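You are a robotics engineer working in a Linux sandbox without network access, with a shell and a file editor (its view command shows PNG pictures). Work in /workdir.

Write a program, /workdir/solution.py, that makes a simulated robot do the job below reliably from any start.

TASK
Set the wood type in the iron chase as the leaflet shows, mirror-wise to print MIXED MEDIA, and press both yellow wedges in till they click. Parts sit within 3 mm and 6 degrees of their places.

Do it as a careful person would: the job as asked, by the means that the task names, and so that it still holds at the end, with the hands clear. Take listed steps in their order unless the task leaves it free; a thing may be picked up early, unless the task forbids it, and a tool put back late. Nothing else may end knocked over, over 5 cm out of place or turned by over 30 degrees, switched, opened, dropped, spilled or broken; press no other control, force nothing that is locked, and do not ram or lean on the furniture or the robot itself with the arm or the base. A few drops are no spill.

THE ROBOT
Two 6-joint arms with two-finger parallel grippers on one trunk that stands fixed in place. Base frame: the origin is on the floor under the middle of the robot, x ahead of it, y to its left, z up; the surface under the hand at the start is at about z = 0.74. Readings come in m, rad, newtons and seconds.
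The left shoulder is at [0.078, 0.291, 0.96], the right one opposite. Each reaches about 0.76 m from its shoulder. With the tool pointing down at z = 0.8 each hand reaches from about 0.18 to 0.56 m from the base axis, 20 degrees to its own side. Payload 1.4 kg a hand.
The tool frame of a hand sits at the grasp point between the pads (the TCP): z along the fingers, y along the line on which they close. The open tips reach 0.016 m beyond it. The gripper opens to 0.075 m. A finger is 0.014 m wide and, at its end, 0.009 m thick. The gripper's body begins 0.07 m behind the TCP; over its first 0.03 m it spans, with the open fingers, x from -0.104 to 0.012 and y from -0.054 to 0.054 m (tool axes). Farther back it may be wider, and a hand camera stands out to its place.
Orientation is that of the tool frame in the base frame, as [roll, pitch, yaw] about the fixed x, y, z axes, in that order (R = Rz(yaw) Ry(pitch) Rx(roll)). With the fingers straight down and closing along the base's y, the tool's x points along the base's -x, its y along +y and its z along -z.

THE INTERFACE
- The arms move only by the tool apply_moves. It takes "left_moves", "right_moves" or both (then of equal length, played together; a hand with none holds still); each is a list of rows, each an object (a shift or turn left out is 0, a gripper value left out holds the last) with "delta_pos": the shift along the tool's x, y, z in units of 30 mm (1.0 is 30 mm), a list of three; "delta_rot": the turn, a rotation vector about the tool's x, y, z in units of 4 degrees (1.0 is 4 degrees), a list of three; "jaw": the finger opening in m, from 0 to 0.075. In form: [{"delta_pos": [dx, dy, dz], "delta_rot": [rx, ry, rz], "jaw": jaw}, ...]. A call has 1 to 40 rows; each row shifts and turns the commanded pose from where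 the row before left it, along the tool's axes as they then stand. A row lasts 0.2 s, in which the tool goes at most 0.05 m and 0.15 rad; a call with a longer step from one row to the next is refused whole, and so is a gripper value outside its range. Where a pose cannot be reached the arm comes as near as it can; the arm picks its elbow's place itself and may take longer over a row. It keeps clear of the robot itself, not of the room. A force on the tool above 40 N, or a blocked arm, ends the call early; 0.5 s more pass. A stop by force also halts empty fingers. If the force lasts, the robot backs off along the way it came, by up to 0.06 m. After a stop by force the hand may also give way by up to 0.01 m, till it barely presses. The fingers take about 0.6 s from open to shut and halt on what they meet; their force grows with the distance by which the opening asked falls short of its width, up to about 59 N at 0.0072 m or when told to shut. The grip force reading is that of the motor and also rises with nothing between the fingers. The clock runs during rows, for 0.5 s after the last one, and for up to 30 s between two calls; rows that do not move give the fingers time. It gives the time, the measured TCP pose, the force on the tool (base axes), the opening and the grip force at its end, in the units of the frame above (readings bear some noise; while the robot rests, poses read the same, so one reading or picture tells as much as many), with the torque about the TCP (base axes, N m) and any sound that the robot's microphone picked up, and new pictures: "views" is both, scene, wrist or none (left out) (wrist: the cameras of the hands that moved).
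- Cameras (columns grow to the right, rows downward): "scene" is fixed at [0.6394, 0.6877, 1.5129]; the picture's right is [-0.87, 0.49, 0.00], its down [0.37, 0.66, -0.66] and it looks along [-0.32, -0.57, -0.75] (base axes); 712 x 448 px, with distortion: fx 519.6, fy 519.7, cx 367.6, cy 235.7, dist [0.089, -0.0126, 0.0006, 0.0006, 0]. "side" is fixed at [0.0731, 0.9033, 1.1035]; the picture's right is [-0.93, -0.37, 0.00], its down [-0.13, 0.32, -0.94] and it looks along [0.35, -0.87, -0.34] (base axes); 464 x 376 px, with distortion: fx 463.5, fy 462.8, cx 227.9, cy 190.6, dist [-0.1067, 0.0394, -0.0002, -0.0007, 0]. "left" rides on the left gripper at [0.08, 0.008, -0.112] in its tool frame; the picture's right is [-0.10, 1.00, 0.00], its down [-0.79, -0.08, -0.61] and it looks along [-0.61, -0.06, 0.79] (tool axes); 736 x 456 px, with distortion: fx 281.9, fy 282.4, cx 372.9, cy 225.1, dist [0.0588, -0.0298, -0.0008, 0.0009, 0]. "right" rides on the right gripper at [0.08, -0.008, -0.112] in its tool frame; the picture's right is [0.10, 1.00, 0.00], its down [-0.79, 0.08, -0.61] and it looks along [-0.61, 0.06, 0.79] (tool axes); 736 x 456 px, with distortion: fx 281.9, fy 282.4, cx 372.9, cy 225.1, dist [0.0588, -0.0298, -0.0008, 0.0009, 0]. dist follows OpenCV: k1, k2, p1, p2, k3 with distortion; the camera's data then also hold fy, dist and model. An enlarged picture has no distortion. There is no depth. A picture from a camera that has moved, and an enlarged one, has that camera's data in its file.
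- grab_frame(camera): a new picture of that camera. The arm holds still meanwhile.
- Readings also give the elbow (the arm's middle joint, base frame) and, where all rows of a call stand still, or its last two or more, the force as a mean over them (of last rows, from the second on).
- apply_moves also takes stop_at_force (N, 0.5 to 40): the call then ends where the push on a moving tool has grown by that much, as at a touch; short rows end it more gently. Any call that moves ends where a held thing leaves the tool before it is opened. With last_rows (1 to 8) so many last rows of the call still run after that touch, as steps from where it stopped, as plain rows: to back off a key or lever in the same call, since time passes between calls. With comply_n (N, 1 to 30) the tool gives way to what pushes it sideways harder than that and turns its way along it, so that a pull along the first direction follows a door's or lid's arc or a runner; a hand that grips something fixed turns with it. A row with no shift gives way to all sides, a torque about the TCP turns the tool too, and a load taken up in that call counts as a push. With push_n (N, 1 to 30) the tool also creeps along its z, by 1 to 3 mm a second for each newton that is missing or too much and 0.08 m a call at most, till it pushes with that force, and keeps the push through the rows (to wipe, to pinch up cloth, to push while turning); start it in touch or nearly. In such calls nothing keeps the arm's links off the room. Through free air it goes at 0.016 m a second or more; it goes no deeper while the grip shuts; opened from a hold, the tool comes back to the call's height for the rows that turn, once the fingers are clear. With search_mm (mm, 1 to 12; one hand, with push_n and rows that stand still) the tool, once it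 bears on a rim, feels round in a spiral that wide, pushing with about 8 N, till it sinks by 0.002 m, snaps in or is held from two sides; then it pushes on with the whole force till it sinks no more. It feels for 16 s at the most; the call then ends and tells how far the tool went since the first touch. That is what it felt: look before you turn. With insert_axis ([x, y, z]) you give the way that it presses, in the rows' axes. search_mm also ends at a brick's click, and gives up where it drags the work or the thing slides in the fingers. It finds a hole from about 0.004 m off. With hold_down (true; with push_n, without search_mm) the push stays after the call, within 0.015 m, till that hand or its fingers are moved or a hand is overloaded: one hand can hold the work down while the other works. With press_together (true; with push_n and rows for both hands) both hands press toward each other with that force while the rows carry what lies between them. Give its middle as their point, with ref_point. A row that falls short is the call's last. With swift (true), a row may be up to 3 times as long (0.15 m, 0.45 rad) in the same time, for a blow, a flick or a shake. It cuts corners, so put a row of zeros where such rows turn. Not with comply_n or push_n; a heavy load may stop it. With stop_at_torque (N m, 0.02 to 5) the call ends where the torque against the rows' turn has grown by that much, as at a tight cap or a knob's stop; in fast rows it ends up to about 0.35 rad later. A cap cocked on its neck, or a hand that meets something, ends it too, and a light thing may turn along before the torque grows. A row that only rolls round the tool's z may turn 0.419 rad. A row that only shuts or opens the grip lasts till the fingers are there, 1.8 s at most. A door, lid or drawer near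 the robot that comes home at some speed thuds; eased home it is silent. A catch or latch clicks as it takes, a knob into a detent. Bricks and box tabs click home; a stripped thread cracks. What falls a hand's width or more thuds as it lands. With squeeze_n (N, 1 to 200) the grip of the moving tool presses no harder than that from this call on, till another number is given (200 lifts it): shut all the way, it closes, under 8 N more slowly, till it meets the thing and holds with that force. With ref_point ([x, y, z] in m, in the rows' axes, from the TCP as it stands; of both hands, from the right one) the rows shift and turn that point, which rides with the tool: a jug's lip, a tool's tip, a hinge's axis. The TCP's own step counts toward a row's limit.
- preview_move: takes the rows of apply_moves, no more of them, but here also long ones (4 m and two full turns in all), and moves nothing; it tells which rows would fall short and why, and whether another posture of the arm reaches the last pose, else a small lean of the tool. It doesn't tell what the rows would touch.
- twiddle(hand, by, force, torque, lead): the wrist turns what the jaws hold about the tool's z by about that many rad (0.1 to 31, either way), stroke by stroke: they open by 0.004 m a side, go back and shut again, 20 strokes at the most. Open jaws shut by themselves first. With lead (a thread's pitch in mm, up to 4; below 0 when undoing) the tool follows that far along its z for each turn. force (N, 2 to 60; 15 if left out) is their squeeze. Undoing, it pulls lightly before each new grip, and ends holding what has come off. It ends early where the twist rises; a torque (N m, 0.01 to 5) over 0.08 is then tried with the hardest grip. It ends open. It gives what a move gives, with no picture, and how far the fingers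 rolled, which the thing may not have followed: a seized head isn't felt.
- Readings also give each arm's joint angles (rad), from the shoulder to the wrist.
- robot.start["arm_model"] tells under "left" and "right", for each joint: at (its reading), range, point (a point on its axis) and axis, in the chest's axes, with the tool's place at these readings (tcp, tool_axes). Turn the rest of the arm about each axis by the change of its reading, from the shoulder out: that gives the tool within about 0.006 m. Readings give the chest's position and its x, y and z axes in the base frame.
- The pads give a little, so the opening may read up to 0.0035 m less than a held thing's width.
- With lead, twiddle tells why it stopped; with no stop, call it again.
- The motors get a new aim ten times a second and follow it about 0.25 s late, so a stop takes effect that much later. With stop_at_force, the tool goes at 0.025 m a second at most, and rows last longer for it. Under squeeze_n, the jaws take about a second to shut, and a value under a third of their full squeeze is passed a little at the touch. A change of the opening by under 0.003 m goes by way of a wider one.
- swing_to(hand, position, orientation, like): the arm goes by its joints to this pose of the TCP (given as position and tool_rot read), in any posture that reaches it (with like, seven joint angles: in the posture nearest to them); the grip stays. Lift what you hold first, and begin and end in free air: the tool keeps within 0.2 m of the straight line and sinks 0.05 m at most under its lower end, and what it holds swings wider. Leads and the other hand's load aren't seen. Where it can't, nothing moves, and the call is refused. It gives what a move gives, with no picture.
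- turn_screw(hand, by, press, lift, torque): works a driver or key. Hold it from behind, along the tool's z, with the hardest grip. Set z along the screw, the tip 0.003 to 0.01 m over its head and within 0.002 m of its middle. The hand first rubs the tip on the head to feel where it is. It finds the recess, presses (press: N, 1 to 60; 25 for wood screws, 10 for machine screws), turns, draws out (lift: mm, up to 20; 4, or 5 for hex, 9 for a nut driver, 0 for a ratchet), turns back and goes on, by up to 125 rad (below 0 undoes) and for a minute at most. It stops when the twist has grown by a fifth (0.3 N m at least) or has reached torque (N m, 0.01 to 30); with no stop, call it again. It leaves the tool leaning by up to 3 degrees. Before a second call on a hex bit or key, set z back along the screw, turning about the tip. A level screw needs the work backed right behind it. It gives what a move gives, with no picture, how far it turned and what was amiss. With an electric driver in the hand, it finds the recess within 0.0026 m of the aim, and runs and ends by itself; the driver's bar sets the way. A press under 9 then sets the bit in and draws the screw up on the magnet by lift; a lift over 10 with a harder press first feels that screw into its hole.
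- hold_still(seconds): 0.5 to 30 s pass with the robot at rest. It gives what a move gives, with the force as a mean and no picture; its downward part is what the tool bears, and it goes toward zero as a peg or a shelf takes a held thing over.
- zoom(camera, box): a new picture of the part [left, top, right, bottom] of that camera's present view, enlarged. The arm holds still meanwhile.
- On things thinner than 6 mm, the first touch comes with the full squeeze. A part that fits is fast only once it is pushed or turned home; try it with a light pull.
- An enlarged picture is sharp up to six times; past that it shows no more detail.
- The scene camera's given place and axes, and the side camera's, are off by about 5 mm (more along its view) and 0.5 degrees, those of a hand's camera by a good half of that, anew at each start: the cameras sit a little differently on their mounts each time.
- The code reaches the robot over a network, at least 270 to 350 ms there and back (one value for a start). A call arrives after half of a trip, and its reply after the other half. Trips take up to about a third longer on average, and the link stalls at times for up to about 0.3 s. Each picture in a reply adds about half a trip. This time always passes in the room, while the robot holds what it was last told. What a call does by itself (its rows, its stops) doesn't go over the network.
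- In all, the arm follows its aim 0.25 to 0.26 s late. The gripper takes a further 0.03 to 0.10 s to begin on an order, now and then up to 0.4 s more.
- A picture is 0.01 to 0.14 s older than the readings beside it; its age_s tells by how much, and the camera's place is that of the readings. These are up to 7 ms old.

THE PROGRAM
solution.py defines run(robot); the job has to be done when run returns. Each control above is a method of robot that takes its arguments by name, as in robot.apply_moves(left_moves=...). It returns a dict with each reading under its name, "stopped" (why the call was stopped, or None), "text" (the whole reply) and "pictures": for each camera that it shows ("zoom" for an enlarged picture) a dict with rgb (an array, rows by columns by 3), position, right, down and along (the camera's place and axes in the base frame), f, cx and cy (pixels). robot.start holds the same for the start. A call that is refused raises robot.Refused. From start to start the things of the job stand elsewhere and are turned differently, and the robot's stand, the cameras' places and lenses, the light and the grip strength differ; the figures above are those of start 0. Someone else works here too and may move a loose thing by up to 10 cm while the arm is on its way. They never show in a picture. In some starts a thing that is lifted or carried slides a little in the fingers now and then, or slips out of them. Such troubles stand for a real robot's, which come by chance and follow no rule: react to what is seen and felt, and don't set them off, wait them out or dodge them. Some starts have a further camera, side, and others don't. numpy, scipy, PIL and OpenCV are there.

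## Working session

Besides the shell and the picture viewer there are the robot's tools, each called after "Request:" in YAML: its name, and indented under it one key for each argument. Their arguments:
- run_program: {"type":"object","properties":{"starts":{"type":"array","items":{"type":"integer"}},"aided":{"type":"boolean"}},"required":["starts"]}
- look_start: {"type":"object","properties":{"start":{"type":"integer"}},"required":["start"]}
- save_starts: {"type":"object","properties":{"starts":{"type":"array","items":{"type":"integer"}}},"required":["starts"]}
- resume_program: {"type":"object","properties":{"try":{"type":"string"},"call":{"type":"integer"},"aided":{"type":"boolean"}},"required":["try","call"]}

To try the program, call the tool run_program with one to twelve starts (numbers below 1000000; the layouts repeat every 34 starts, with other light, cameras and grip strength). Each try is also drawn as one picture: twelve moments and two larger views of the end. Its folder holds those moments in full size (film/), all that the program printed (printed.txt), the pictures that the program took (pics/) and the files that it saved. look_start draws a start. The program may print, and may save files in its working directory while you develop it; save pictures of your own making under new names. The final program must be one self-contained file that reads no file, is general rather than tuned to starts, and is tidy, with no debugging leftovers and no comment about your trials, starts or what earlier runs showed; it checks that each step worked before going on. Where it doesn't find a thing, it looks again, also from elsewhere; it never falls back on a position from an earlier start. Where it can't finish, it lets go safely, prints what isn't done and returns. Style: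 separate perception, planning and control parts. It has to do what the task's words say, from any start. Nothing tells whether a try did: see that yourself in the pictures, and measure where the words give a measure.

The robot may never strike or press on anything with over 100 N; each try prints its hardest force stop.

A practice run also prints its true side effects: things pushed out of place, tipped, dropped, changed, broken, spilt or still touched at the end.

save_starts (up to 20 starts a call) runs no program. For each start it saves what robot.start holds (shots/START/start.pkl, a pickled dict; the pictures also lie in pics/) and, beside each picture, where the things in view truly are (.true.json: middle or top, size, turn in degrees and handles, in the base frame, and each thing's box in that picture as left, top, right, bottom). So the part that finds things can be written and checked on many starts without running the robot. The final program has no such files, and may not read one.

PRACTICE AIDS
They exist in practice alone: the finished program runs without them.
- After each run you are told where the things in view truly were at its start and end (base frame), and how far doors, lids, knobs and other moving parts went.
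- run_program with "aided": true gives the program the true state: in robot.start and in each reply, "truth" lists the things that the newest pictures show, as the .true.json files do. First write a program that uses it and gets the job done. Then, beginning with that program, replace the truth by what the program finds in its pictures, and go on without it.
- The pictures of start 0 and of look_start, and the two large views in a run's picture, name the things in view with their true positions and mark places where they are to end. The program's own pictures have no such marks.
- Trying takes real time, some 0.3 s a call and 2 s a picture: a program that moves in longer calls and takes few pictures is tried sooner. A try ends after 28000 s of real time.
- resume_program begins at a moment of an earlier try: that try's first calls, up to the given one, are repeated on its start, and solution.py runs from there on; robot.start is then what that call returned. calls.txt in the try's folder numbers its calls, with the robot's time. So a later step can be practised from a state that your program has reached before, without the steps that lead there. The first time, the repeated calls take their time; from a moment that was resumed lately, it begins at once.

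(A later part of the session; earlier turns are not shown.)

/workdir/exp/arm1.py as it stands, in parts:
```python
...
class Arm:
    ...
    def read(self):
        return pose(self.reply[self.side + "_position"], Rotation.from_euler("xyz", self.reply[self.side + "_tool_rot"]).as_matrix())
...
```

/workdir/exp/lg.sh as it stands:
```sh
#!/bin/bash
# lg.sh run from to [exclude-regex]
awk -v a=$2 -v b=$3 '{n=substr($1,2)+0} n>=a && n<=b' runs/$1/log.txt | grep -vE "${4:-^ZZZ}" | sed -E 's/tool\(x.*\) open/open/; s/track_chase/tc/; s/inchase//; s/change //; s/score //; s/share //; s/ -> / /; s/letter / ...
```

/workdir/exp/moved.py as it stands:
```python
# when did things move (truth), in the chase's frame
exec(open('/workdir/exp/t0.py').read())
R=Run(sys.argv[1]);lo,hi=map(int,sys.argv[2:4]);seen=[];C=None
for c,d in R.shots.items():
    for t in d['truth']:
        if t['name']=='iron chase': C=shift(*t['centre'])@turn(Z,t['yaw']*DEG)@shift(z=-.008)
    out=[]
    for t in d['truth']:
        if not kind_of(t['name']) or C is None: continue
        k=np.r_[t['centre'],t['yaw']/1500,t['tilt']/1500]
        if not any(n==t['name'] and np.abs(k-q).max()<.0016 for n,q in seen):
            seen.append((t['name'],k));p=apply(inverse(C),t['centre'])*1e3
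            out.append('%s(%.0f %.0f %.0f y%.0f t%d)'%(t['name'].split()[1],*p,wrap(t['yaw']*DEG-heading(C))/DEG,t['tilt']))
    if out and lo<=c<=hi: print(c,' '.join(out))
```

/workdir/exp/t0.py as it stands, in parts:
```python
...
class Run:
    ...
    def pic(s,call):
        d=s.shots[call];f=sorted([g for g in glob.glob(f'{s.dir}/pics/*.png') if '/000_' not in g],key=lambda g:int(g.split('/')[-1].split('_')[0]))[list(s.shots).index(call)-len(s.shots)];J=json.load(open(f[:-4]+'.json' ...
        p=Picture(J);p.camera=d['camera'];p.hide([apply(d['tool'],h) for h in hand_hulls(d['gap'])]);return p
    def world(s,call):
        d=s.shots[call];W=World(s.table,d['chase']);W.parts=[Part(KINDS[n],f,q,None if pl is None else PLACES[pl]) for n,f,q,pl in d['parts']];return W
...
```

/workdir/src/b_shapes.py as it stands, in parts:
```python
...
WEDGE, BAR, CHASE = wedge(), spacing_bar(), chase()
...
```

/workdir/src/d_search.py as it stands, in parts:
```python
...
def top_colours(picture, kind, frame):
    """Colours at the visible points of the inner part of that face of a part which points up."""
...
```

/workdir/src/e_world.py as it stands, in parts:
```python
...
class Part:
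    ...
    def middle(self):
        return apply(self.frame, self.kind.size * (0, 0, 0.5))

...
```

Request:
run_program:
  starts: [0,4,5,10,16,17,18]
  aided: true

```text
start 0: the program ran to its end; ended at 1355 s after 626 calls; force stops 0; side effects: none; picture: runs/017_start0/film.png
truly, at the start (base frame, m): iron chase middle [0.386, 0.06, 0.754], turned -84.0 degrees; letter m block middle [0.368, 0.458, 0.755], turned -37.0 degrees; letter i block middle [0.256, -0.009, 0.752], turned 72.0 degrees; letter x block middle [0.349, 0.359, 0.758], turned -149.0 degrees; letter e block middle [0.34, -0.17, 0.758], turned -106.0 degrees; letter d block middle [0.267, 0.359, 0.755], turned 93.0 degrees; red diamond block middle [0.326, -0.253, 0.758], turned 75.0 degrees; blue star block middle [0.4, -0.32, 0.758], turned 39.0 degrees; letter m block middle [0.276, 0.228, 0.757], turned -39.0 degrees; letter e block middle [0.533, -0.123, 0.758], turned -31.0 degrees; letter d block middle [0.554, 0.283, 0.758], turned -19.0 degrees; letter i block middle [0.468, -0.251, 0.758], turned -148.0 degrees; letter a block middle [0.48, 0.419, 0.758], turned -44.0 degrees; spacing bar middle [0.54, -0.001, 0.752], turned -61.0 degrees; yellow wedge middle [0.557, 0.207, 0.756], turned 40.0 degrees; yellow wedge middle [0.516, -0.241, 0.756], turned 146.0 degrees
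truly, at the end (base frame, m): iron chase middle [0.387, 0.06, 0.754], turned -84.0 degrees; letter m block middle [0.424, -0.012, 0.763], turned -84.0 degrees; letter i block middle [0.421, 0.014, 0.763], turned 96.0 degrees; letter x block middle [0.419, 0.037, 0.763], turned 96.0 degrees; letter e block middle [0.416, 0.065, 0.763], turned -84.0 degrees; letter d block middle [0.356, 0.069, 0.763], turned -84.0 degrees; red diamond block middle [0.41, 0.122, 0.763], turned 96.0 degrees; blue star block middle [0.365, -0.021, 0.763], turned 96.0 degrees; letter m block middle [0.362, 0.012, 0.763], turned -84.0 degrees; letter e block middle [0.359, 0.042, 0.763], turned -84.0 degrees; letter d block middle [0.413, 0.091, 0.763], turned -84.0 degrees; letter i block middle [0.353, 0.091, 0.763], turned -84.0 degrees; letter a block middle [0.351, 0.116, 0.763], turned -84.0 degrees; spacing bar middle [0.387, 0.059, 0.757], turned -84.0 degrees; yellow wedge middle [0.407, 0.148, 0.762], turned -84.0 degrees; yellow wedge middle [0.348, 0.142, 0.762], turned -84.0 degrees
Setback: the yellow wedge has shifted in the fingers.
Setback: the yellow wedge has slipped from the fingers.
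Setback: the fingers do not get around the yellow wedge.

start 4: the program ran to its end; ended at 1099 s after 510 calls; force stops 0; side effects: none; picture: runs/017_start4/film.png
truly, at the start (base frame, m): iron chase middle [0.415, 0.005, 0.754], turned 88.0 degrees; letter m block middle [0.489, 0.392, 0.758], turned -103.0 degrees; letter i block middle [0.504, -0.326, 0.758], turned 39.0 degrees; letter x block middle [0.371, 0.171, 0.758], turned -96.0 degrees; letter e block middle [0.553, -0.074, 0.758], turned -85.0 degrees; letter d block middle [0.584, 0.36, 0.758], turned -17.0 degrees; red diamond block middle [0.337, -0.257, 0.758], turned 143.0 degrees; blue star block middle [0.308, -0.015, 0.752], turned 103.0 degrees; letter m block middle [0.335, 0.357, 0.758], turned 105.0 degrees; letter e block middle [0.517, 0.127, 0.758], turned 15.0 degrees; letter d block middle [0.397, 0.288, 0.758], turned 19.0 degrees; letter i block middle [0.607, -0.132, 0.758], turned -141.0 degrees; letter a block middle [0.593, 0.285, 0.758], turned -105.0 degrees; spacing bar middle [0.589, 0.131, 0.752], turned -91.0 degrees; yellow wedge middle [0.632, 0.171, 0.756], turned -54.0 degrees; yellow wedge middle [0.557, -0.315, 0.756], turned 94.0 degrees
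truly, at the end (base frame, m): iron chase middle [0.415, 0.006, 0.754], turned 88.0 degrees; letter m block middle [0.446, 0.049, 0.763], turned 88.0 degrees; letter i block middle [0.387, 0.056, 0.763], turned 88.0 degrees; letter x block middle [0.387, 0.033, 0.763], turned -92.0 degrees; letter e block middle [0.445, 0.019, 0.763], turned 88.0 degrees; letter d block middle [0.444, -0.008, 0.763], turned 88.0 degrees; red diamond block middle [0.384, -0.053, 0.763], turned -91.0 degrees; blue star block middle [0.447, 0.083, 0.763], turned 88.0 degrees; letter m block middle [0.388, 0.083, 0.763], turned 88.0 degrees; letter e block middle [0.386, 0.005, 0.763], turned 88.0 degrees; letter d block middle [0.385, -0.021, 0.763], turned 88.0 degrees; letter i block middle [0.443, -0.03, 0.763], turned -92.0 degrees; letter a block middle [0.442, -0.055, 0.763], turned 88.0 degrees; spacing bar middle [0.415, 0.006, 0.757], turned -92.0 degrees; yellow wedge middle [0.633, 0.172, 0.756], turned -54.0 degrees; yellow wedge middle [0.383, -0.079, 0.762], turned -92.0 degrees
Setback: the fingers do not get around the spacing bar.
Setback: the letter M does not go in.
Setback: the yellow wedge is not where it was.
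Setback: the yellow wedge is not where it was.
Setback: the yellow wedge is not where it was.
Setback: the yellow wedge is not where it was.
Setback: the yellow wedge is not where it was.
Setback: the yellow wedge is not where it was.
Setback: the yellow wedge is not where it was.
Setback: the yellow wedge is not where it was.
Setback: the yellow wedge is not where it was.
Setback: the yellow wedge is not where it was.
Setback: the yellow wedge is not where it was.
Setback: the yellow wedge is not where it was.
Stopped, since the work makes no headway. Not done: yellow wedge (near row).

start 5: the program ran to its end; ended at 870 s after 397 calls; force stops 0; side effects: none; picture: runs/017_start5/film.png
truly, at the start (base frame, m): iron chase middle [0.382, 0.05, 0.754], turned -90.0 degrees; letter m block middle [0.258, 0.229, 0.752], turned -14.0 degrees; letter i block middle [0.484, -0.345, 0.757], turned 136.0 degrees; letter x block middle [0.369, 0.463, 0.752], turned 179.0 degrees; letter e block middle [0.48, -0.275, 0.758], turned -100.0 degrees; letter d block middle [0.477, 0.219, 0.758], turned -30.0 degrees; red diamond block middle [0.415, -0.33, 0.758], turned 94.0 degrees; blue star block middle [0.405, 0.2, 0.758], turned 14.0 degrees; letter m block middle [0.277, 0.109, 0.757], turned 90.0 degrees; letter e block middle [0.353, -0.1, 0.758], turned -112.0 degrees; letter d block middle [0.286, 0.395, 0.758], turned -102.0 degrees; letter i block middle [0.556, -0.213, 0.758], turned 61.0 degrees; letter a block middle [0.527, 0.293, 0.758], turned -8.0 degrees; spacing bar middle [0.498, 0.014, 0.752], turned -78.0 degrees; yellow wedge middle [0.478, 0.436, 0.756], turned -83.0 degrees; yellow wedge middle [0.552, -0.11,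 0.756], turned -19.0 degrees
truly, at the end (base frame, m): iron chase middle [0.382, 0.05, 0.754], turned -90.0 degrees; letter m block middle [0.412, -0.026, 0.763], turned -90.0 degrees; letter i block middle [0.412, 0.001, 0.763], turned -90.0 degrees; letter x block middle [0.412, 0.024, 0.763], turned 90.0 degrees; letter e block middle [0.353, 0.036, 0.763], turned -90.0 degrees; letter d block middle [0.412, 0.078, 0.763], turned -90.0 degrees; red diamond block middle [0.412, 0.109, 0.763], turned -90.0 degrees; blue star block middle [0.353, -0.028, 0.763], turned -90.0 degrees; letter m block middle [0.353, 0.005, 0.763], turned -90.0 degrees; letter e block middle [0.412, 0.052, 0.763], turned -90.0 degrees; letter d block middle [0.353, 0.062, 0.763], turned -90.0 degrees; letter i block middle [0.353, 0.085, 0.763], turned 90.0 degrees; letter a block middle [0.353, 0.11, 0.763], turned -90.0 degrees; spacing bar middle [0.382, 0.05, 0.757], turned -90.0 degrees; yellow wedge middle [0.412, 0.135, 0.762], turned 90.0 degrees; yellow wedge middle [0.353, 0.135, 0.762], turned 90.0 degrees
Setback: the chase is not where it was.

start 10: the program ran to its end; ended at 348 s after 115 calls; force stops 0; side effects: wt i1 is still touched; picture: runs/017_start10/film.png
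truly, at the start (base frame, m): iron chase middle [0.482, 0.05, 0.754], turned -90.0 degrees; letter m block middle [0.649, -0.007, 0.758], turned 12.0 degrees; letter i block middle [0.647, 0.072, 0.758], turned 78.0 degrees; letter x block middle [0.651, 0.223, 0.758], turned -141.0 degrees; letter e block middle [0.63, -0.327, 0.758], turned -131.0 degrees; letter d block middle [0.521, 0.407, 0.758], turned -52.0 degrees; red diamond block middle [0.575, -0.3, 0.758], turned -178.0 degrees; blue star block middle [0.642, -0.156, 0.758], turned 59.0 degrees; letter m block middle [0.583, 0.06, 0.758], turned -175.0 degrees; letter e block middle [0.388, -0.263, 0.758], turned -139.0 degrees; letter d block middle [0.435, 0.384, 0.758], turned -118.0 degrees; letter i block middle [0.636, -0.279, 0.758], turned -79.0 degrees; letter a block middle [0.366, 0.344, 0.755], turned 68.0 degrees; spacing bar middle [0.572, 0.347, 0.752], turned -1.0 degrees; yellow wedge middle [0.371, 0.265, 0.754], turned -51.0 degrees; yellow wedge middle [0.508, -0.209, 0.756], turned 54.0 degrees
truly, at the end (base frame, m): iron chase middle [0.482, 0.05, 0.754], turned -90.0 degrees; letter m block middle [0.649, -0.007, 0.758], turned 12.0 degrees; letter i block middle [0.647, 0.072, 0.758], turned 78.0 degrees; letter x block middle [0.651, 0.223, 0.758], turned -141.0 degrees; letter e block middle [0.63, -0.327, 0.758], turned -131.0 degrees; letter d block middle [0.521, 0.407, 0.758], turned -51.0 degrees; red diamond block middle [0.575, -0.3, 0.758], turned -177.0 degrees; blue star block middle [0.642, -0.156, 0.758], turned 59.0 degrees; letter m block middle [0.511, -0.026, 0.763], turned -89.0 degrees; letter e block middle [0.388, -0.263, 0.758], turned -139.0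 degrees; letter d block middle [0.435, 0.384, 0.758], turned -118.0 degrees; letter i block middle [0.26, 0.399, 0.969], turned 6.0 degrees; letter a block middle [0.366, 0.344, 0.755], turned 68.0 degrees; spacing bar middle [0.572, 0.347, 0.752], turned -1.0 degrees; yellow wedge middle [0.371, 0.265, 0.754], turned -51.0 degrees; yellow wedge middle [0.508, -0.209, 0.756], turned 54.0 degrees
Setback: the fingers do not get around the letter M.
Setback: the letter M does not sit right.
Setback: the letter I has shifted in the fingers.
Setback: there is no room to put the letter I down.
Setback: there is no room to put the letter I down.
Setback: there is no room to put the letter I down.
Setback: there is no room to put the letter I down.
Setback: there is no room to put the letter I down.
Setback: there is no room to put the letter I down.
Setback: there is no room to put the letter I down.
Setback: there is no room to put the letter I down.
Setback: there is no room to put the letter I down.
Setback: there is no room to put the letter I down.
Setback: there is no room to put the letter I down.
Setback: there is no room to put the letter I down.
Setback: there is no room to put the letter I down.
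Setback: there is no room to put the letter I down.
Setback: there is no room to put the letter I down.
Setback: there is no room to put the letter I down.
Setback: there is no room to put the letter I down.
Setback: there is no room to put the letter I down.
Setback: there is no room to put the letter I down.
Setback: there is no room to put the letter I down.
Setback: there is no room to put the letter I down.
Setback: there is no room to put the letter I down.
Stopped, since the work makes no headway. Not done: letter I (far row), letter X (far row), letter E (far row), letter D (far row), red diamond (far row), spacing bar (middle row), blue star (near row), letter M (near row), letter E (near row), letter D (near row), letter I (near row), letter A (near row), yellow wedge (far row), yellow wedge (near row).

start 16: the program ran to its end; ended at 1709 s after 806 calls; force stops 0; side effects: none; picture: runs/017_start16/film.png
truly, at the start (base frame, m): iron chase middle [0.432, 0.0, 0.754], turned -90.0 degrees; letter m block middle [0.329, 0.106, 0.757], turned 83.0 degrees; letter i block middle [0.586, -0.278, 0.758], turned -165.0 degrees; letter x block middle [0.375, 0.35, 0.758], turned -81.0 degrees; letter e block middle [0.582, -0.17, 0.758], turned 138.0 degrees; letter d block middle [0.574, 0.294, 0.758], turned -179.0 degrees; red diamond block middle [0.325, -0.103, 0.756], turned -80.0 degrees; blue star block middle [0.559, -0.378, 0.758], turned -32.0 degrees; letter m block middle [0.57, 0.229, 0.758], turned -146.0 degrees; letter e block middle [0.635, 0.064, 0.758], turned 176.0 degrees; letter d block middle [0.39, 0.149, 0.758], turned -81.0 degrees; letter i block middle [0.383, -0.378, 0.758], turned 115.0 degrees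; letter a block middle [0.375, 0.256, 0.758], turned -108.0 degrees; spacing bar middle [0.561, -0.033, 0.752], turned 97.0 degrees; yellow wedge middle [0.481, 0.213, 0.756], turned 30.0 degrees; yellow wedge middle [0.303, -0.188, 0.748], turned -53.0 degrees
truly, at the end (base frame, m): iron chase middle [0.432, 0.0, 0.754], turned -90.0 degrees; letter m block middle [0.462, -0.076, 0.763], turned -90.0 degrees; letter i block middle [0.403, 0.034, 0.763], turned -90.0 degrees; letter x block middle [0.462, -0.026, 0.763], turned 90.0 degrees; letter e block middle [0.462, 0.001, 0.763], turned -90.0 degrees; letter d block middle [0.403, 0.012, 0.763], turned -90.0 degrees; red diamond block middle [0.462, 0.059, 0.763], turned -90.0 degrees; blue star block middle [0.404, -0.079, 0.763], turned 90.0 degrees; letter m block middle [0.403, -0.045, 0.763], turned -90.0 degrees; letter e block middle [0.403, -0.015, 0.763], turned -90.0 degrees; letter d block middle [0.462, 0.028, 0.763], turned -90.0 degrees; letter i block middle [0.462, -0.05, 0.763], turned -90.0 degrees; letter a block middle [0.403, 0.06, 0.763], turned -90.0 degrees; spacing bar middle [0.432, -0.001, 0.757], turned 90.0 degrees; yellow wedge middle [0.462, 0.085, 0.762], turned -90.0 degrees; yellow wedge middle [0.364, -0.181, 0.754], turned 63.0 degrees
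Setback: what seemed a letter M is something else.
Stopped, since the work makes no headway. Not done: yellow wedge (near row).

start 17: the program ran to its end; ended at 889 s after 320 calls; force stops 0; side effects: none; picture: runs/017_start17/film.png
truly, at the start (base frame, m): iron chase middle [0.482, 0.05, 0.754], turned -90.0 degrees; letter m block middle [0.418, 0.25, 0.758], turned 50.0 degrees; letter i block middle [0.508, -0.305, 0.758], turned -29.0 degrees; letter x block middle [0.66, 0.312, 0.758], turned -13.0 degrees; letter e block middle [0.647, -0.231, 0.758], turned 28.0 degrees; letter d block middle [0.517, 0.203, 0.758], turned -41.0 degrees; red diamond block middle [0.37, -0.069, 0.756], turned 30.0 degrees; blue star block middle [0.557, -0.215, 0.758], turned 22.0 degrees; letter m block middle [0.525, 0.428, 0.758], turned -96.0 degrees; letter e block middle [0.43, -0.299, 0.758], turned 48.0 degrees; letter d block middle [0.41, 0.312, 0.758], turned -54.0 degrees; letter i block middle [0.688, -0.091, 0.758], turned -162.0 degrees; letter a block middle [0.361, 0.119, 0.754], turned 85.0 degrees; spacing bar middle [0.633, 0.09, 0.752], turned 85.0 degrees; yellow wedge middle [0.567, 0.356, 0.756], turned -87.0 degrees; yellow wedge middle [0.362, -0.164, 0.75], turned -162.0 degrees
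truly, at the end (base frame, m): iron chase middle [0.483, 0.05, 0.754], turned -90.0 degrees; letter m block middle [0.512, -0.026, 0.763], turned -90.0 degrees; letter i block middle [0.512, 0.0, 0.763], turned 90.0 degrees; letter x block middle [0.512, 0.024, 0.763], turned -90.0 degrees; letter e block middle [0.648, -0.231, 0.758], turned 28.0 degrees; letter d block middle [0.518, 0.203, 0.758], turned -41.0 degrees; red diamond block middle [0.512, 0.109, 0.763], turned -90.0 degrees; blue star block middle [0.558, -0.215, 0.758], turned 22.0 degrees; letter m block middle [0.526, 0.428, 0.758], turned -96.0 degrees; letter e block middle [0.512, 0.051, 0.763], turned -90.0 degrees; letter d block middle [0.512, 0.078, 0.763], turned -90.0 degrees; letter i block middle [0.689, -0.091, 0.758], turned -162.0 degrees; letter a block middle [0.361, 0.121, 0.752], turned 85.0 degrees; spacing bar middle [0.665, 0.079, 0.752], turned 79.0 degrees; yellow wedge middle [0.568, 0.356, 0.756], turned -87.0 degrees; yellow wedge middle [0.362, -0.164, 0.75], turned -162.0 degrees
Setback: the fingers do not get around the spacing bar.
Setback: the spacing bar lies otherwise than thought.
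Setback: the fingers do not get around the spacing bar.
Setback: the spacing bar lies otherwise than thought.
Setback: the fingers do not get around the spacing bar.
Setback: the fingers do not get around the spacing bar.
Setback: the fingers do not get around the spacing bar.
Setback: the fingers do not get around the spacing bar.
Setback: the fingers do not get around the spacing bar.
Setback: the fingers do not get around the spacing bar.
Setback: the fingers do not get around the spacing bar.
Setback: the fingers do not get around the spacing bar.
Setback: the fingers do not get around the spacing bar.
Setback: the fingers do not get around the spacing bar.
Setback: the fingers do not get around the spacing bar.
Setback: the spacing bar lies otherwise than thought.
Stopped, since the spacing bar is out of reach. Not done: spacing bar (middle row), blue star (near row), letter M (near row), letter E (near row), letter D (near row), letter I (near row), letter A (near row), yellow wedge (far row), yellow wedge (near row).

start 18: the program ran to its end; ended at 1427 s after 634 calls; force stops 1, the hardest at 40 N; side effects: none; picture: runs/017_start18/film.png
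truly, at the start (base frame, m): iron chase middle [0.476, 0.149, 0.754], turned -91.0 degrees; letter m block middle [0.585, 0.176, 0.758], turned 60.0 degrees; letter i block middle [0.369, 0.223, 0.756], turned 29.0 degrees; letter x block middle [0.361, 0.161, 0.755], turned -108.0 degrees; letter e block middle [0.624, -0.03, 0.758], turned -39.0 degrees; letter d block middle [0.462, 0.298, 0.758], turned 4.0 degrees; red diamond block middle [0.397, -0.092, 0.758], turned 141.0 degrees; blue star block middle [0.58, 0.098, 0.758], turned 137.0 degrees; letter m block middle [0.497, 0.378, 0.758], turned 150.0 degrees; letter e block middle [0.543, -0.258, 0.752], turned -93.0 degrees; letter d block middle [0.641, 0.242, 0.758], turned -161.0 degrees; letter i block middle [0.676, 0.099, 0.758], turned -176.0 degrees; letter a block middle [0.413, 0.307, 0.758], turned -15.0 degrees; spacing bar middle [0.638, 0.373, 0.752], turned 93.0 degrees; yellow wedge middle [0.44, 0.537, 0.756], turned 153.0 degrees; yellow wedge middle [0.525, -0.099, 0.756], turned -147.0 degrees
truly, at the end (base frame, m): iron chase middle [0.477, 0.149, 0.754], turned -91.0 degrees; letter m block middle [0.447, 0.105, 0.763], turned -91.0 degrees; letter i block middle [0.506, 0.1, 0.763], turned -91.0 degrees; letter x block middle [0.506, 0.123, 0.763], turned 89.0 degrees; letter e block middle [0.447, 0.135, 0.763], turned -91.0 degrees; letter d block middle [0.506, 0.177, 0.763], turned -91.0 degrees; red diamond block middle [0.507, 0.209, 0.763], turned 89.0 degrees; blue star block middle [0.447, 0.071, 0.763], turned 89.0 degrees; letter m block middle [0.505, 0.073, 0.763], turned -91.0 degrees; letter e block middle [0.506, 0.151, 0.763], turned -91.0 degrees;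 letter d block middle [0.447, 0.162, 0.763], turned -91.0 degrees; letter i block middle [0.447, 0.184, 0.763], turned -90.0 degrees; letter a block middle [0.448, 0.209, 0.763], turned -91.0 degrees; spacing bar middle [0.477, 0.149, 0.757], turned -91.0 degrees; yellow wedge middle [0.441, 0.536, 0.756], turned 154.0 degrees; yellow wedge middle [0.526, -0.099, 0.756], turned -147.0 degrees
Setback: the fingers do not get around the letter M.
Setback: the fingers do not get around the letter M.
Setback: the fingers do not get around the spacing bar.
Setback: the fingers do not get around the spacing bar.
Setback: the fingers do not get around the spacing bar.
Setback: the spacing bar lies otherwise than thought.
Setback: the fingers do not get around the spacing bar.
Setback: the fingers do not get around the spacing bar.
Setback: the fingers do not get around the spacing bar.
Setback: the fingers do not get around the spacing bar.
Setback: the spacing bar lies otherwise than thought.
Setback: the spacing bar does not sit right.
Setback: the fingers do not get around the letter I.
Setback: the yellow wedge is not where it was.
Setback: the yellow wedge is not where it was.
Setback: the yellow wedge is not where it was.
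Setback: the yellow wedge is not where it was.
Setback: the yellow wedge is not where it was.
Setback: the yellow wedge is not where it was.
Setback: the yellow wedge is not where it was.
Setback: the yellow wedge is not where it was.
Setback: the yellow wedge is not where it was.
Setback: the yellow wedge is not where it was.
Setback: the yellow wedge is not where it was.
Setback: the yellow wedge is not where it was.
Setback: the yellow wedge is not where it was.
Stopped, since the work makes no headway. Not done: yellow wedge (far row), yellow wedge (near row).
```

```bash
cd /workdir; for s in 0 4 5 10 16 17 18; do tail -1 runs/017_start$s/log.txt; done; grep -n "!!" runs/017_start4/log.txt | head -4 | cut -c1-100; W=130 exp/lg.sh 017_start4 440 462 'move|settle' | tail -32;  W=130 exp/lg.sh 017_start18 625 632 'move|settle' | head -14
```

```text
#626 END cpu 291
#510 END cpu 267
#397 END cpu 187
#115 END cpu 177
#806 END cpu 416
#320 END cpu 352
#634 END cpu 373
407:#178 !! Setback the fingers do not get around the spacing bar
566:#248 !! Setback the letter M does not go in
972:#414 !! Setback the yellow wedge is not where it was
994:#423 !! Setback the yellow wedge is not where it was
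#444 ms wedge 0.88 1.00 [2.7 -0.5 0.7 0.3 -1 -0.3]
#446 ms wedge 0.00 1.00 [0 0.4 -0.5 0.2 -0.4 -0.4]
#446 forget wedge (177.4 -212.9 0.3 | -0.6 0.2 y38.8) TRUE(173.5 -212.1 -0.5 | tilt 0 y-142)
#446 forget wedge (177.4 -212.9 0.3 | -0.6 0.2 y38.8) TRUE(173.5 -212.1 -0.5 | tilt 0 y-142)
#448 !! Setback the wedge is not where it was
#448 advance ==== 14 wedge cpu 235
#448 search
#448 look_at [631.2 194.8]
#450 identify wedge 0.86 1.00 (632.9 192.4 742.3 | -0.4 1.2 y128.9)
#450 admit wedge 0.86 1.00 (632.9 192.4 742.3 | -0.4 1.2 y128.9) ADDED
#450 advance ==== 14 wedge cpu 236
#450 take wedge
#452 ms wedge 0.83 1.00 [2.8 -0.3 0.8 0.2 -1.3 -0.2]
#452 identify wedge 0.83 1.00 (631.2 194.7 743.0 | -0.1 -0.1 y128.5)
#452 ms wedge 0.83 1.00 [2.8 -0.3 0.8 0.2 -1.3 -0.2]
#454 ms wedge 0.00 1.00 [-1 1.4 0.3 0.1 -0.3 -0.5]
#454 forget wedge (177.3 -213.0 0.2 | -0.6 0.1 y38.8) TRUE(173.5 -212.1 -0.5 | tilt 0 y-142)
#454 forget wedge (177.3 -213.0 0.2 | -0.6 0.1 y38.8) TRUE(173.5 -212.1 -0.5 | tilt 0 y-142)
#456 !! Setback the wedge is not where it was
#456 advance ==== 14 wedge cpu 239
#456 search
#456 look_at [631.3 194.7]
#458 identify wedge 0.83 1.00 (632.6 192.6 742.7 | -0.7 1.2 y128.9)
#458 admit wedge 0.83 1.00 (632.6 192.6 742.7 | -0.7 1.2 y128.9) ADDED
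#458 advance ==== 14 wedge cpu 241
#458 take wedge
#460 ms wedge 0.86 1.00 [2.4 -0.5 0.5 0.4 -1.1 -0.2]
#460 identify wedge 0.86 1.00 (631.4 194.9 743.3 | -0.4 0.0 y128.9)
#460 ms wedge 0.86 1.00 [2.4 -0.5 0.5 0.4 -1.1 -0.2]
#462 ms wedge 0.00 1.00 [-0.2 0.9 -0.2 0 -0.5 -0 ]
#462 forget wedge (177.4 -213.1 0.3 | -0.7 0.3 y38.8) TRUE(173.5 -212.1 -0.5 | tilt 0 y-142)
#462 forget wedge (177.4 -213.1 0.3 | -0.7 0.3 y38.8) TRUE(173.5 -212.1 -0.5 | tilt 0 y-142)
#626 identify wedge 0.92 1.00 (430.7 543.4 745.8 | -0.6 0.6 y154.9)
#626 admit wedge 0.92 1.00 (430.7 543.4 745.8 | -0.6 0.6 y154.9) ADDED
#626 advance ==== 13 wedge cpu 370
#626 take wedge
#628 ms wedge 0.89 1.00 [0.4 -1.8 0.8 0.5 -0.1 0.1]
#628 identify wedge 0.89 1.00 (431.0 545.3 746.6 | -0.3 0.4 y155.2)
#628 ms wedge 0.89 1.00 [0.4 -1.8 0.8 0.5 -0.1 0.1]
#631 ms wedge 0.00 1.00 [0.2 0.1 -0.4 -0.4 0.4 0.4]
#631 forget wedge (-393.0 -38.0 2.8 | -0.3 0.2 y-115.3) TRUE(-386.3 -42.7 -0.5 | tilt 0 y-115)
#631 forget wedge (-393.0 -38.0 2.8 | -0.3 0.2 y-115.3) TRUE(-386.3 -42.7 -0.5 | tilt 0 y-115)
```

```bash
cd /workdir; export OMP_NUM_THREADS=1 OPENBLAS_NUM_THREADS=1; cat > /tmp/v.py <<'E'
exec(open('/workdir/exp/t0.py').read())
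for s in (0,4,5,10,16,17,18):
    R=Run(f'017_start{s}');w=[];b=[]
    for i,(c,d) in enumerate(R.shots.items()):
        if not d['parts'] or d['gap']<.03: continue
        W=R.world(c);near=[q for q in W.parts if np.linalg.norm(q.middle()-d['tool'][:3,3])<.075 and q.quality>1.2 and (q.kind is WEDGE or i%4==0)]
        if not near: continue
        p=R.pic(c)
        for q in near:
            col=top_colours(p,q.kind,q.frame)
            if len(col)<60: continue
            r=(col[:,1]-col[:,2])/(col[:,1]+col[:,2]+20)
            (w if q.kind is WEDGE else b).append((np.median(r) if q.kind is WEDGE else np.percentile(r,85),*np.median(col,0)))
    w=np.array(sorted(w)).reshape(-1,4);b=np.array(sorted(b))
    print(s,len(w),(w[[0,len(w)//10,len(w)//2]]*(100,1,1,1)).round().tolist() if len(w) else '',w[:,2].min() if len(w) else '','|',len(b),(b[[-1,-len(b)//10,len(b)//2],0]*100).round())
E
python3 /tmp/v.py;  W=150 exp/lg.sh 017_start0 0 626 | grep -n '!!' ; W=150 exp/lg.sh 017_start5 0 626 | grep -B14 -A3 '!!'
```

```text
0 59 [[-4.0, 75.0, 77.0, 85.0], [8.0, 58.0, 76.0, 63.0], [60.0, 166.0, 123.0, 23.0]] 51.482826 | 29 [28. 25. 19.]
4 31 [[8.0, 88.0, 105.0, 87.0], [51.0, 105.0, 75.0, 18.0], [58.0, 178.0, 132.0, 28.0]] 33.625786 | 40 [28. 25. 17.]
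5 14 [[1.0, 94.0, 83.0, 77.0], [5.0, 53.0, 47.0, 41.0], [44.0, 165.0, 126.0, 42.0]] 46.78497 | 33 [27. 24. 19.]
10 0   | 2 [50. 50. 50.]
16 65 [[7.0, 70.0, 63.0, 60.0], [9.0, 78.0, 100.0, 79.0], [60.0, 203.0, 158.0, 31.0]] 62.9906 | 28 [67. 27. 19.]
17 0   | 15 [27. 23. 15.]
18 26 [[54.0, 99.0, 70.0, 13.0], [55.0, 99.0, 70.0, 13.0], [61.0, 160.0, 121.0, 21.0]] 59.932346 | 34 [27. 21. 16.]
806:#331 !! Setback the wedge has shifted in the fingers
841:#351 !! Setback the wedge has slipped from the fingers
883:#362 !! Setback the fingers do not get around the wedge
#350 move r 5 gap 36.6 F [-1.2, 0.0, -1.4]
#351 fit_held 0.00 0.71 [-3.3 -0.1 -0.4 0.1 -2.7 0 ]
#351 set_in (-83.6 -26.9 5.0 | 0.0 0 y0.0)
#351 route vias 1
#352 move r 21 gap 36.6 F [2.4, 2.7, 0.5]
#352 line_up
#353 fit_held 0.00 0.71 [-1.9 -0.3 0.6 0 -2.2 0.2]
#353 fit_chase 0.86 0.15
#353 tc False [0 0 0 0 0 0.] wedge (-91.4 -26.4 42.5 | 0.0 -0.1 y0) TRUE(-90.0 -26.0 41.5 | tilt 1 y180)
#354 move r 6 gap 36.6 F [-0.2, -1.5, -2.2]
#355 fit_chase 0.87 0.13
#355 tc False [0 0 0 0 0 0.] wedge (-91.4 -26.4 42.5 | 0.0 -0.1 y0) TRUE(-89.0 -26.0 94.5 | tilt 1 y180)
#356 fit_chase 0.86 0.13
#356 tc False [0 0 0 0 0 0.] wedge (-91.4 -26.4 42.5 | 0.0 -0.1 y0) TRUE(-90.0 -26.0 94.5 | tilt 1 y180)
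#356 !! Setback the chase is not where it was
#356 unload
#356 put_down
#357 move r 9 gap 36.6 F [3.3, 1.8, 0.9]
```

```bash
cd /workdir; export OMP_NUM_THREADS=1 OPENBLAS_NUM_THREADS=1; W=150 exp/lg.sh 017_start0 326 366 'settle|fit_chase|ms SET|route|look_at' | cut -c1-140; python3 exp/moved.py 017_start0 320 626 | cut -c1-100 | tr '\n' ';'
```

```text
#326 move r 5 gap 53.7 F [0.2, -0.1, 0.9]
#327 move r 3 gap 36.5 F [-0.8, -1.4, -0.1]
#328 move r 5 gap 36.5 F [0.9, 0.2, -3.1]
#329 fit_held 0.00 0.71 [-1 -0.3 0.6 -0 -2 0.2]
#329 set_in (-83.6 -26.9 5.0 | 0.0 0 y0.0)
#330 move r 22 gap 36.5 F [-2.6, -3.0, 0.1]
#330 line_up
#331 fit_held 0.75 0.80 [7.1 -0.3 4.3 0.1 -47.9 -0.3]
#331 tc True [-2.3 -0.2 1.2 0.2 0.4 -0.4] wedge (-81.6 -29.5 46.9 | 0.2 -48.7 y-0.5) TRUE(-88.5 -28.9 43.5 | tilt 2 y-0)
#331 !! Setback the wedge has shifted in the fingers
#331 unload
#331 put_down
#332 move r 29 gap 36.5 F [3.8, 0.8, -1.3]
#333 fit_held 0.82 0.81 [-0.7 0 0.5 0 -3.7 0 ]
#334 move r 5 gap 36.5 F [0.6, -0.7, 1.5]
#335 move r 5 gap 36.5 F [2.9, -0.5, 3.9]
#335 let_go
#336 move r 3 gap 51.4 F [-1.9, -0.6, 0.0]
#337 move r 4 gap 51.4 F [0.7, 0.1, -2.2]
#338 ms wedge 0.89 1.00 [-3 0.4 7.8 0.5 0.2 0.7]
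#338 advance ==== 14 wedge cpu 172
#338 plan_move wedge right cost 1.8 pitch +55 open 54 (394.3 -77.6 751.0 | -0.7 -89.3 y-160.0) to (393.4 -79.5 747.7 | 0.0 -12.0 y142.0)
#338 take wedge
#339 move r 6 gap 53.6 F [-0.6, 1.0, 0.2]
#340 ms wedge 0.96 1.00 [3.7 2 0.6 -0.6 -2.4 -1.3]
#340 identify wedge 0.96 1.00 (392.8 -79.2 754.9 | -2.1 86.6 y161.0)
#340 ms wedge 0.96 1.00 [3.7 2 0.6 -0.6 -2.4 -1.3]
#341 move r 4 gap 53.6 F [-6.3, 0.6, 1.4]
#342 ms wedge 0.97 1.00 [-1.1 -0.4 -0.3 0 -0.5 -0.6]
#343 move r 5 gap 53.6 F [-2.7, -0.3, 0.3]
#344 move r 3 gap 36.6 F [-0.3, 0.6, 0.0]
#345 move r 5 gap 36.6 F [-2.4, -0.8, -1.6]
#346 fit_held 0.98 0.74 [-0.9 -0.3 -1.1 -0.3 -1.3 0 ]
#346 put_down
#347 move r 17 gap 37.1 F [3.0, 2.7, 0.8]
#348 fit_held 0.00 0.75 [-0 0 -0.4 -0 0.1 0 ]
#349 move r 5 gap 28.6 F [0.1, 0.7, 0.4] stopped in row 1 (right hand): the held thing left the tool; the commanded pose is now the msd one 
#350 move r 11 gap 28.6 F [0.3, -0.3, 2.7]
#350 forget wedge (152.1 -15.5 46.4 | 0.6 -12.4 y-136.1) TRUE(135.9 -27.4 -2.5 | tilt 90 y-137)
#351 move r 3 gap 28.6 F [0.1, -0.4, -1.2]
#351 !! Setback the wedge has slipped from the fingers
#351 advance ==== 14 wedge cpu 179
#351 search
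#352 move r 11 gap 74.8 F [-5.8, -2.6, -1.3]
#353 tc True [4.3 -0.9 -5 0 0.1 0.2]
#353 ms SET bar 0.93 0.35 [2.9 -0.2 -0.1 0 0.1 0.3]
#353 ms SET D 0.89 0.84 [1.5 -0.2 0.4 -0.4 0.5 -0.4]
#353 ms SET E 0.89 0.86 [0.5 -0 0.3 -0.1 -0.1 -0.6]
#353 ms SET I 0.94 0.56 [0.2 -0.8 0.3 -0.2 0.3 -0.3]
#353 ms SET blue star 0.83 0.87 [-1.2 -1.3 1.2 -0.5 0.2 0 ]
#353 ms SET I 0.87 0.60 [-1.6 -0 0.1 0.3 0.8 -0.5]
#353 ms SET red diamond 0.91 0.55 [1.3 -1.4 -0.3 0.9 0.6 -0.6]
#353 ms SET E 0.89 0.85 [1.5 -0.2 0.5 -0.4 -0.4 -0.5]
#353 ms SET M 0.90 0.56 [1.7 -0.2 1 -0.1 -0.2 -0.4]
#353 ms SET D 0.91 0.85 [0.5 0.1 0.2 -0.1 0.3 -0.7]
#353 ms SET M 0.90 0.88 [0.5 -0.7 2.1 -0.6 -0.8 -0.7]
#353 ms SET X 0.90 0.84 [0.8 0.7 -0.7 -0.2 -0.2 -0.5]
#353 ms SET wedge 0.00 0.00 [0 0 0 0 -0 -5.]
#353 identify wedge 0.89 1.00 (384.9 -77.5 751.2 | 0.3 89.3 y-66.5)
#353 admit wedge 0.89 1.00 (384.9 -77.5 751.2 | 0.3 89.3 y-66.5) ADDED
#353 advance ==== 14 wedge cpu 182
#353 plan_move wedge right cost 2.5 pitch +0 open 37 (384.9 -77.5 751.2 | 0.3 89.3 y-66.5) to (404.2 -108.8 754.0 | 0.0 90.0 y0.0)
#353 take wedge
#354 move r 10 gap 36.7 F [0.5, 0.5, 0.9]
#355 tc True [-1.9 -1.7 0.8 -0.7 -0.5 0 ]
#355 ms wedge 0.94 1.00 [-0.6 -2 2.1 -0 1.8 -0.4]
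#355 identify wedge 0.94 1.00 (384.4 -74.7 751.8 | 0 87.6 y-36.9)
#355 ms wedge 0.94 1.00 [-0.6 -2 2.1 -0 1.8 -0.4]
#356 move r 4 gap 36.7 F [-0.9, -1.5, 1.8]
#357 tc True [-0.1 0.3 0 -0.1 -0.1 -0.1]
#357 ms wedge 0.91 1.00 [0.2 -0.2 0 0.2 -1.1 0.3]
#358 move r 5 gap 36.7 F [-1.7, -0.7, 6.3]
#359 move r 4 gap 36.5 F [-0.4, -0.7, 11.6]
#360 move r 4 gap 36.6 F [0.4, 0.3, 14.5]
#361 move r 3 gap 36.6 F [-1.2, -0.5, 7.1]
#362 move r 4 gap 36.6 F [-1.0, -0.8, -2.1]
#362 !! Setback the fingers do not get around the wedge
#362 advance ==== 14 wedge cpu 186
#362 plan_move wedge left cost 2.6 pitch +0 open 37 (384.5 -74.4 751.5 | 0.2 88.7 y-48.0) to (326.7 -72.8 754.0 | 0.0 90.0 y0.0)
#362 take wedge
#363 move r 14 gap 36.6 F [0.6, 0.4, -1.2]
#364 move r 3 gap 36.6 F [-2.2, 0.7, -1.8]
#365 move r 2 gap 36.6 F [4.1, -1.9, 2.2]
#366 move l 27 gap 37.0 F [-4.7, 6.0, 0.1]
329 wedge(313 97 53 y-130 t0);331 wedge(-89 -29 54 y0 t2);333 wedge(149 -10 55 y-155 t43);338 wedge(155 -5 8 y-153 t90);346 wedge(154 -5 52 y-13 t90);348 wedge(136 -27 8 y-137 t90);374 wedge(137 -27 53 y149 t90);376 wedge(144 -77 56 y7 t89);381 wedge(144 -78 8 y-13 t90);391 wedge(144 -78 53 y-37 t90);393 wedge(178 -83 55 y-24 t88);398 wedge(179 -84 8 y-33 t90);406 wedge(179 -84 53 y176 t90);408 wedge(177 -80 59 y-106 t90);413 wedge(178 -85 8 y-13 t90);421 wedge(176 -85 54 y-18 t86);423 wedge(178 -85 57 y-20 t88);436 wedge(179 -85 54 y141 t90);438 wedge(176 -83 58 y139 t90);451 wedge(176 -84 53 y115 t90);453 wedge(176 -82 59 y-105 t90);469 wedge(178 -85 58 y167 t90);474 wedge(176 -84 8 y-12 t90);482 wedge(176 -84 53 y-49 t90);484 wedge(143 -80 58 y140 t90);489 wedge(144 -82 8 y-13 t90);497 wedge(143 -81 54 y83 t90);499 wedge(178 -83 56 y-1 t89);512 wedge(179 -84 53 y-48 t90);514 wedge(177 -80 55 y-105 t90);527 wedge(179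 -86 54 y-136 t90);542 wedge(178 -85 53 y-21 t90);544 wedge(177 -85 57 y179 t90);557 wedge(177 -86 54 y16 t90);559 wedge(144 -81 57 y179 t91);572 wedge(143 -80 53 y142 t90);574 wedge(150 -12 57 y25 t89);579 wedge(150 -11 8 y7 t90);587 wedge(150 -9 52 y105 t90);589 wedge(152 21 57 y87 t9);594 wedge(153 21 10 y86 t0);603 wedge(152 20 53 y86 t1);605 wedge(-95 -28 53 y0 t1);609 wedge(-85 -28 20 y1 t1);612 wedge(-86 -30 17 y0 t0);
```

```bash
cd /workdir; ls; wc -l src/*.py; cat build.py; ls exp; ls -d runs/* 2>/dev/null | tail -20
```

```text
build.py
exp
pics
runs
shots
solution.py
src
start0
truth.py
   109 src/a_geometry.py
   267 src/b_shapes.py
   201 src/c_edges.py
   228 src/d_search.py
   277 src/e_world.py
    88 src/f_kinematics.py
    32 src/g_calibration.py
   336 src/g_planning.py
   142 src/h_arm.py
   419 src/i_job.py
  2099 total
import sys,glob
mods=sorted(glob.glob('/workdir/src/*.py'))
text=''.join(open(m).read() for m in mods)
for extra in sys.argv[1:]: text+='\n\n'+open(extra).read()
open('/workdir/solution.py','w').write(text)
compile(text,'solution.py','exec');print(len(text.splitlines()),'lines')
an.py
arm1.py
cal.py
cal_blocks.py
cal_chase.py
cal_chase2.py
cal_fing.py
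cal_fing2.py
chase_fits.pkl
dev.py
dry.py
errmodel.py
kin.py
lg.sh
lib.py
mk_press.py
mock.py
mont.py
mounts.pkl
moved.py
rec.py
replay.py
show.py
slides.py
sub.py
t0.py
t_plan.py
x_press.py
runs/011_start3
runs/011_start7
runs/011_start8
runs/011_start9
runs/012_start0
runs/013_start0
runs/013_start3
runs/013_start9
runs/014_start0
runs/014_start3
runs/014_start9
runs/015_start9
runs/016_start9
runs/017_start0
runs/017_start10
runs/017_start16
runs/017_start17
runs/017_start18
runs/017_start4
runs/017_start5
```

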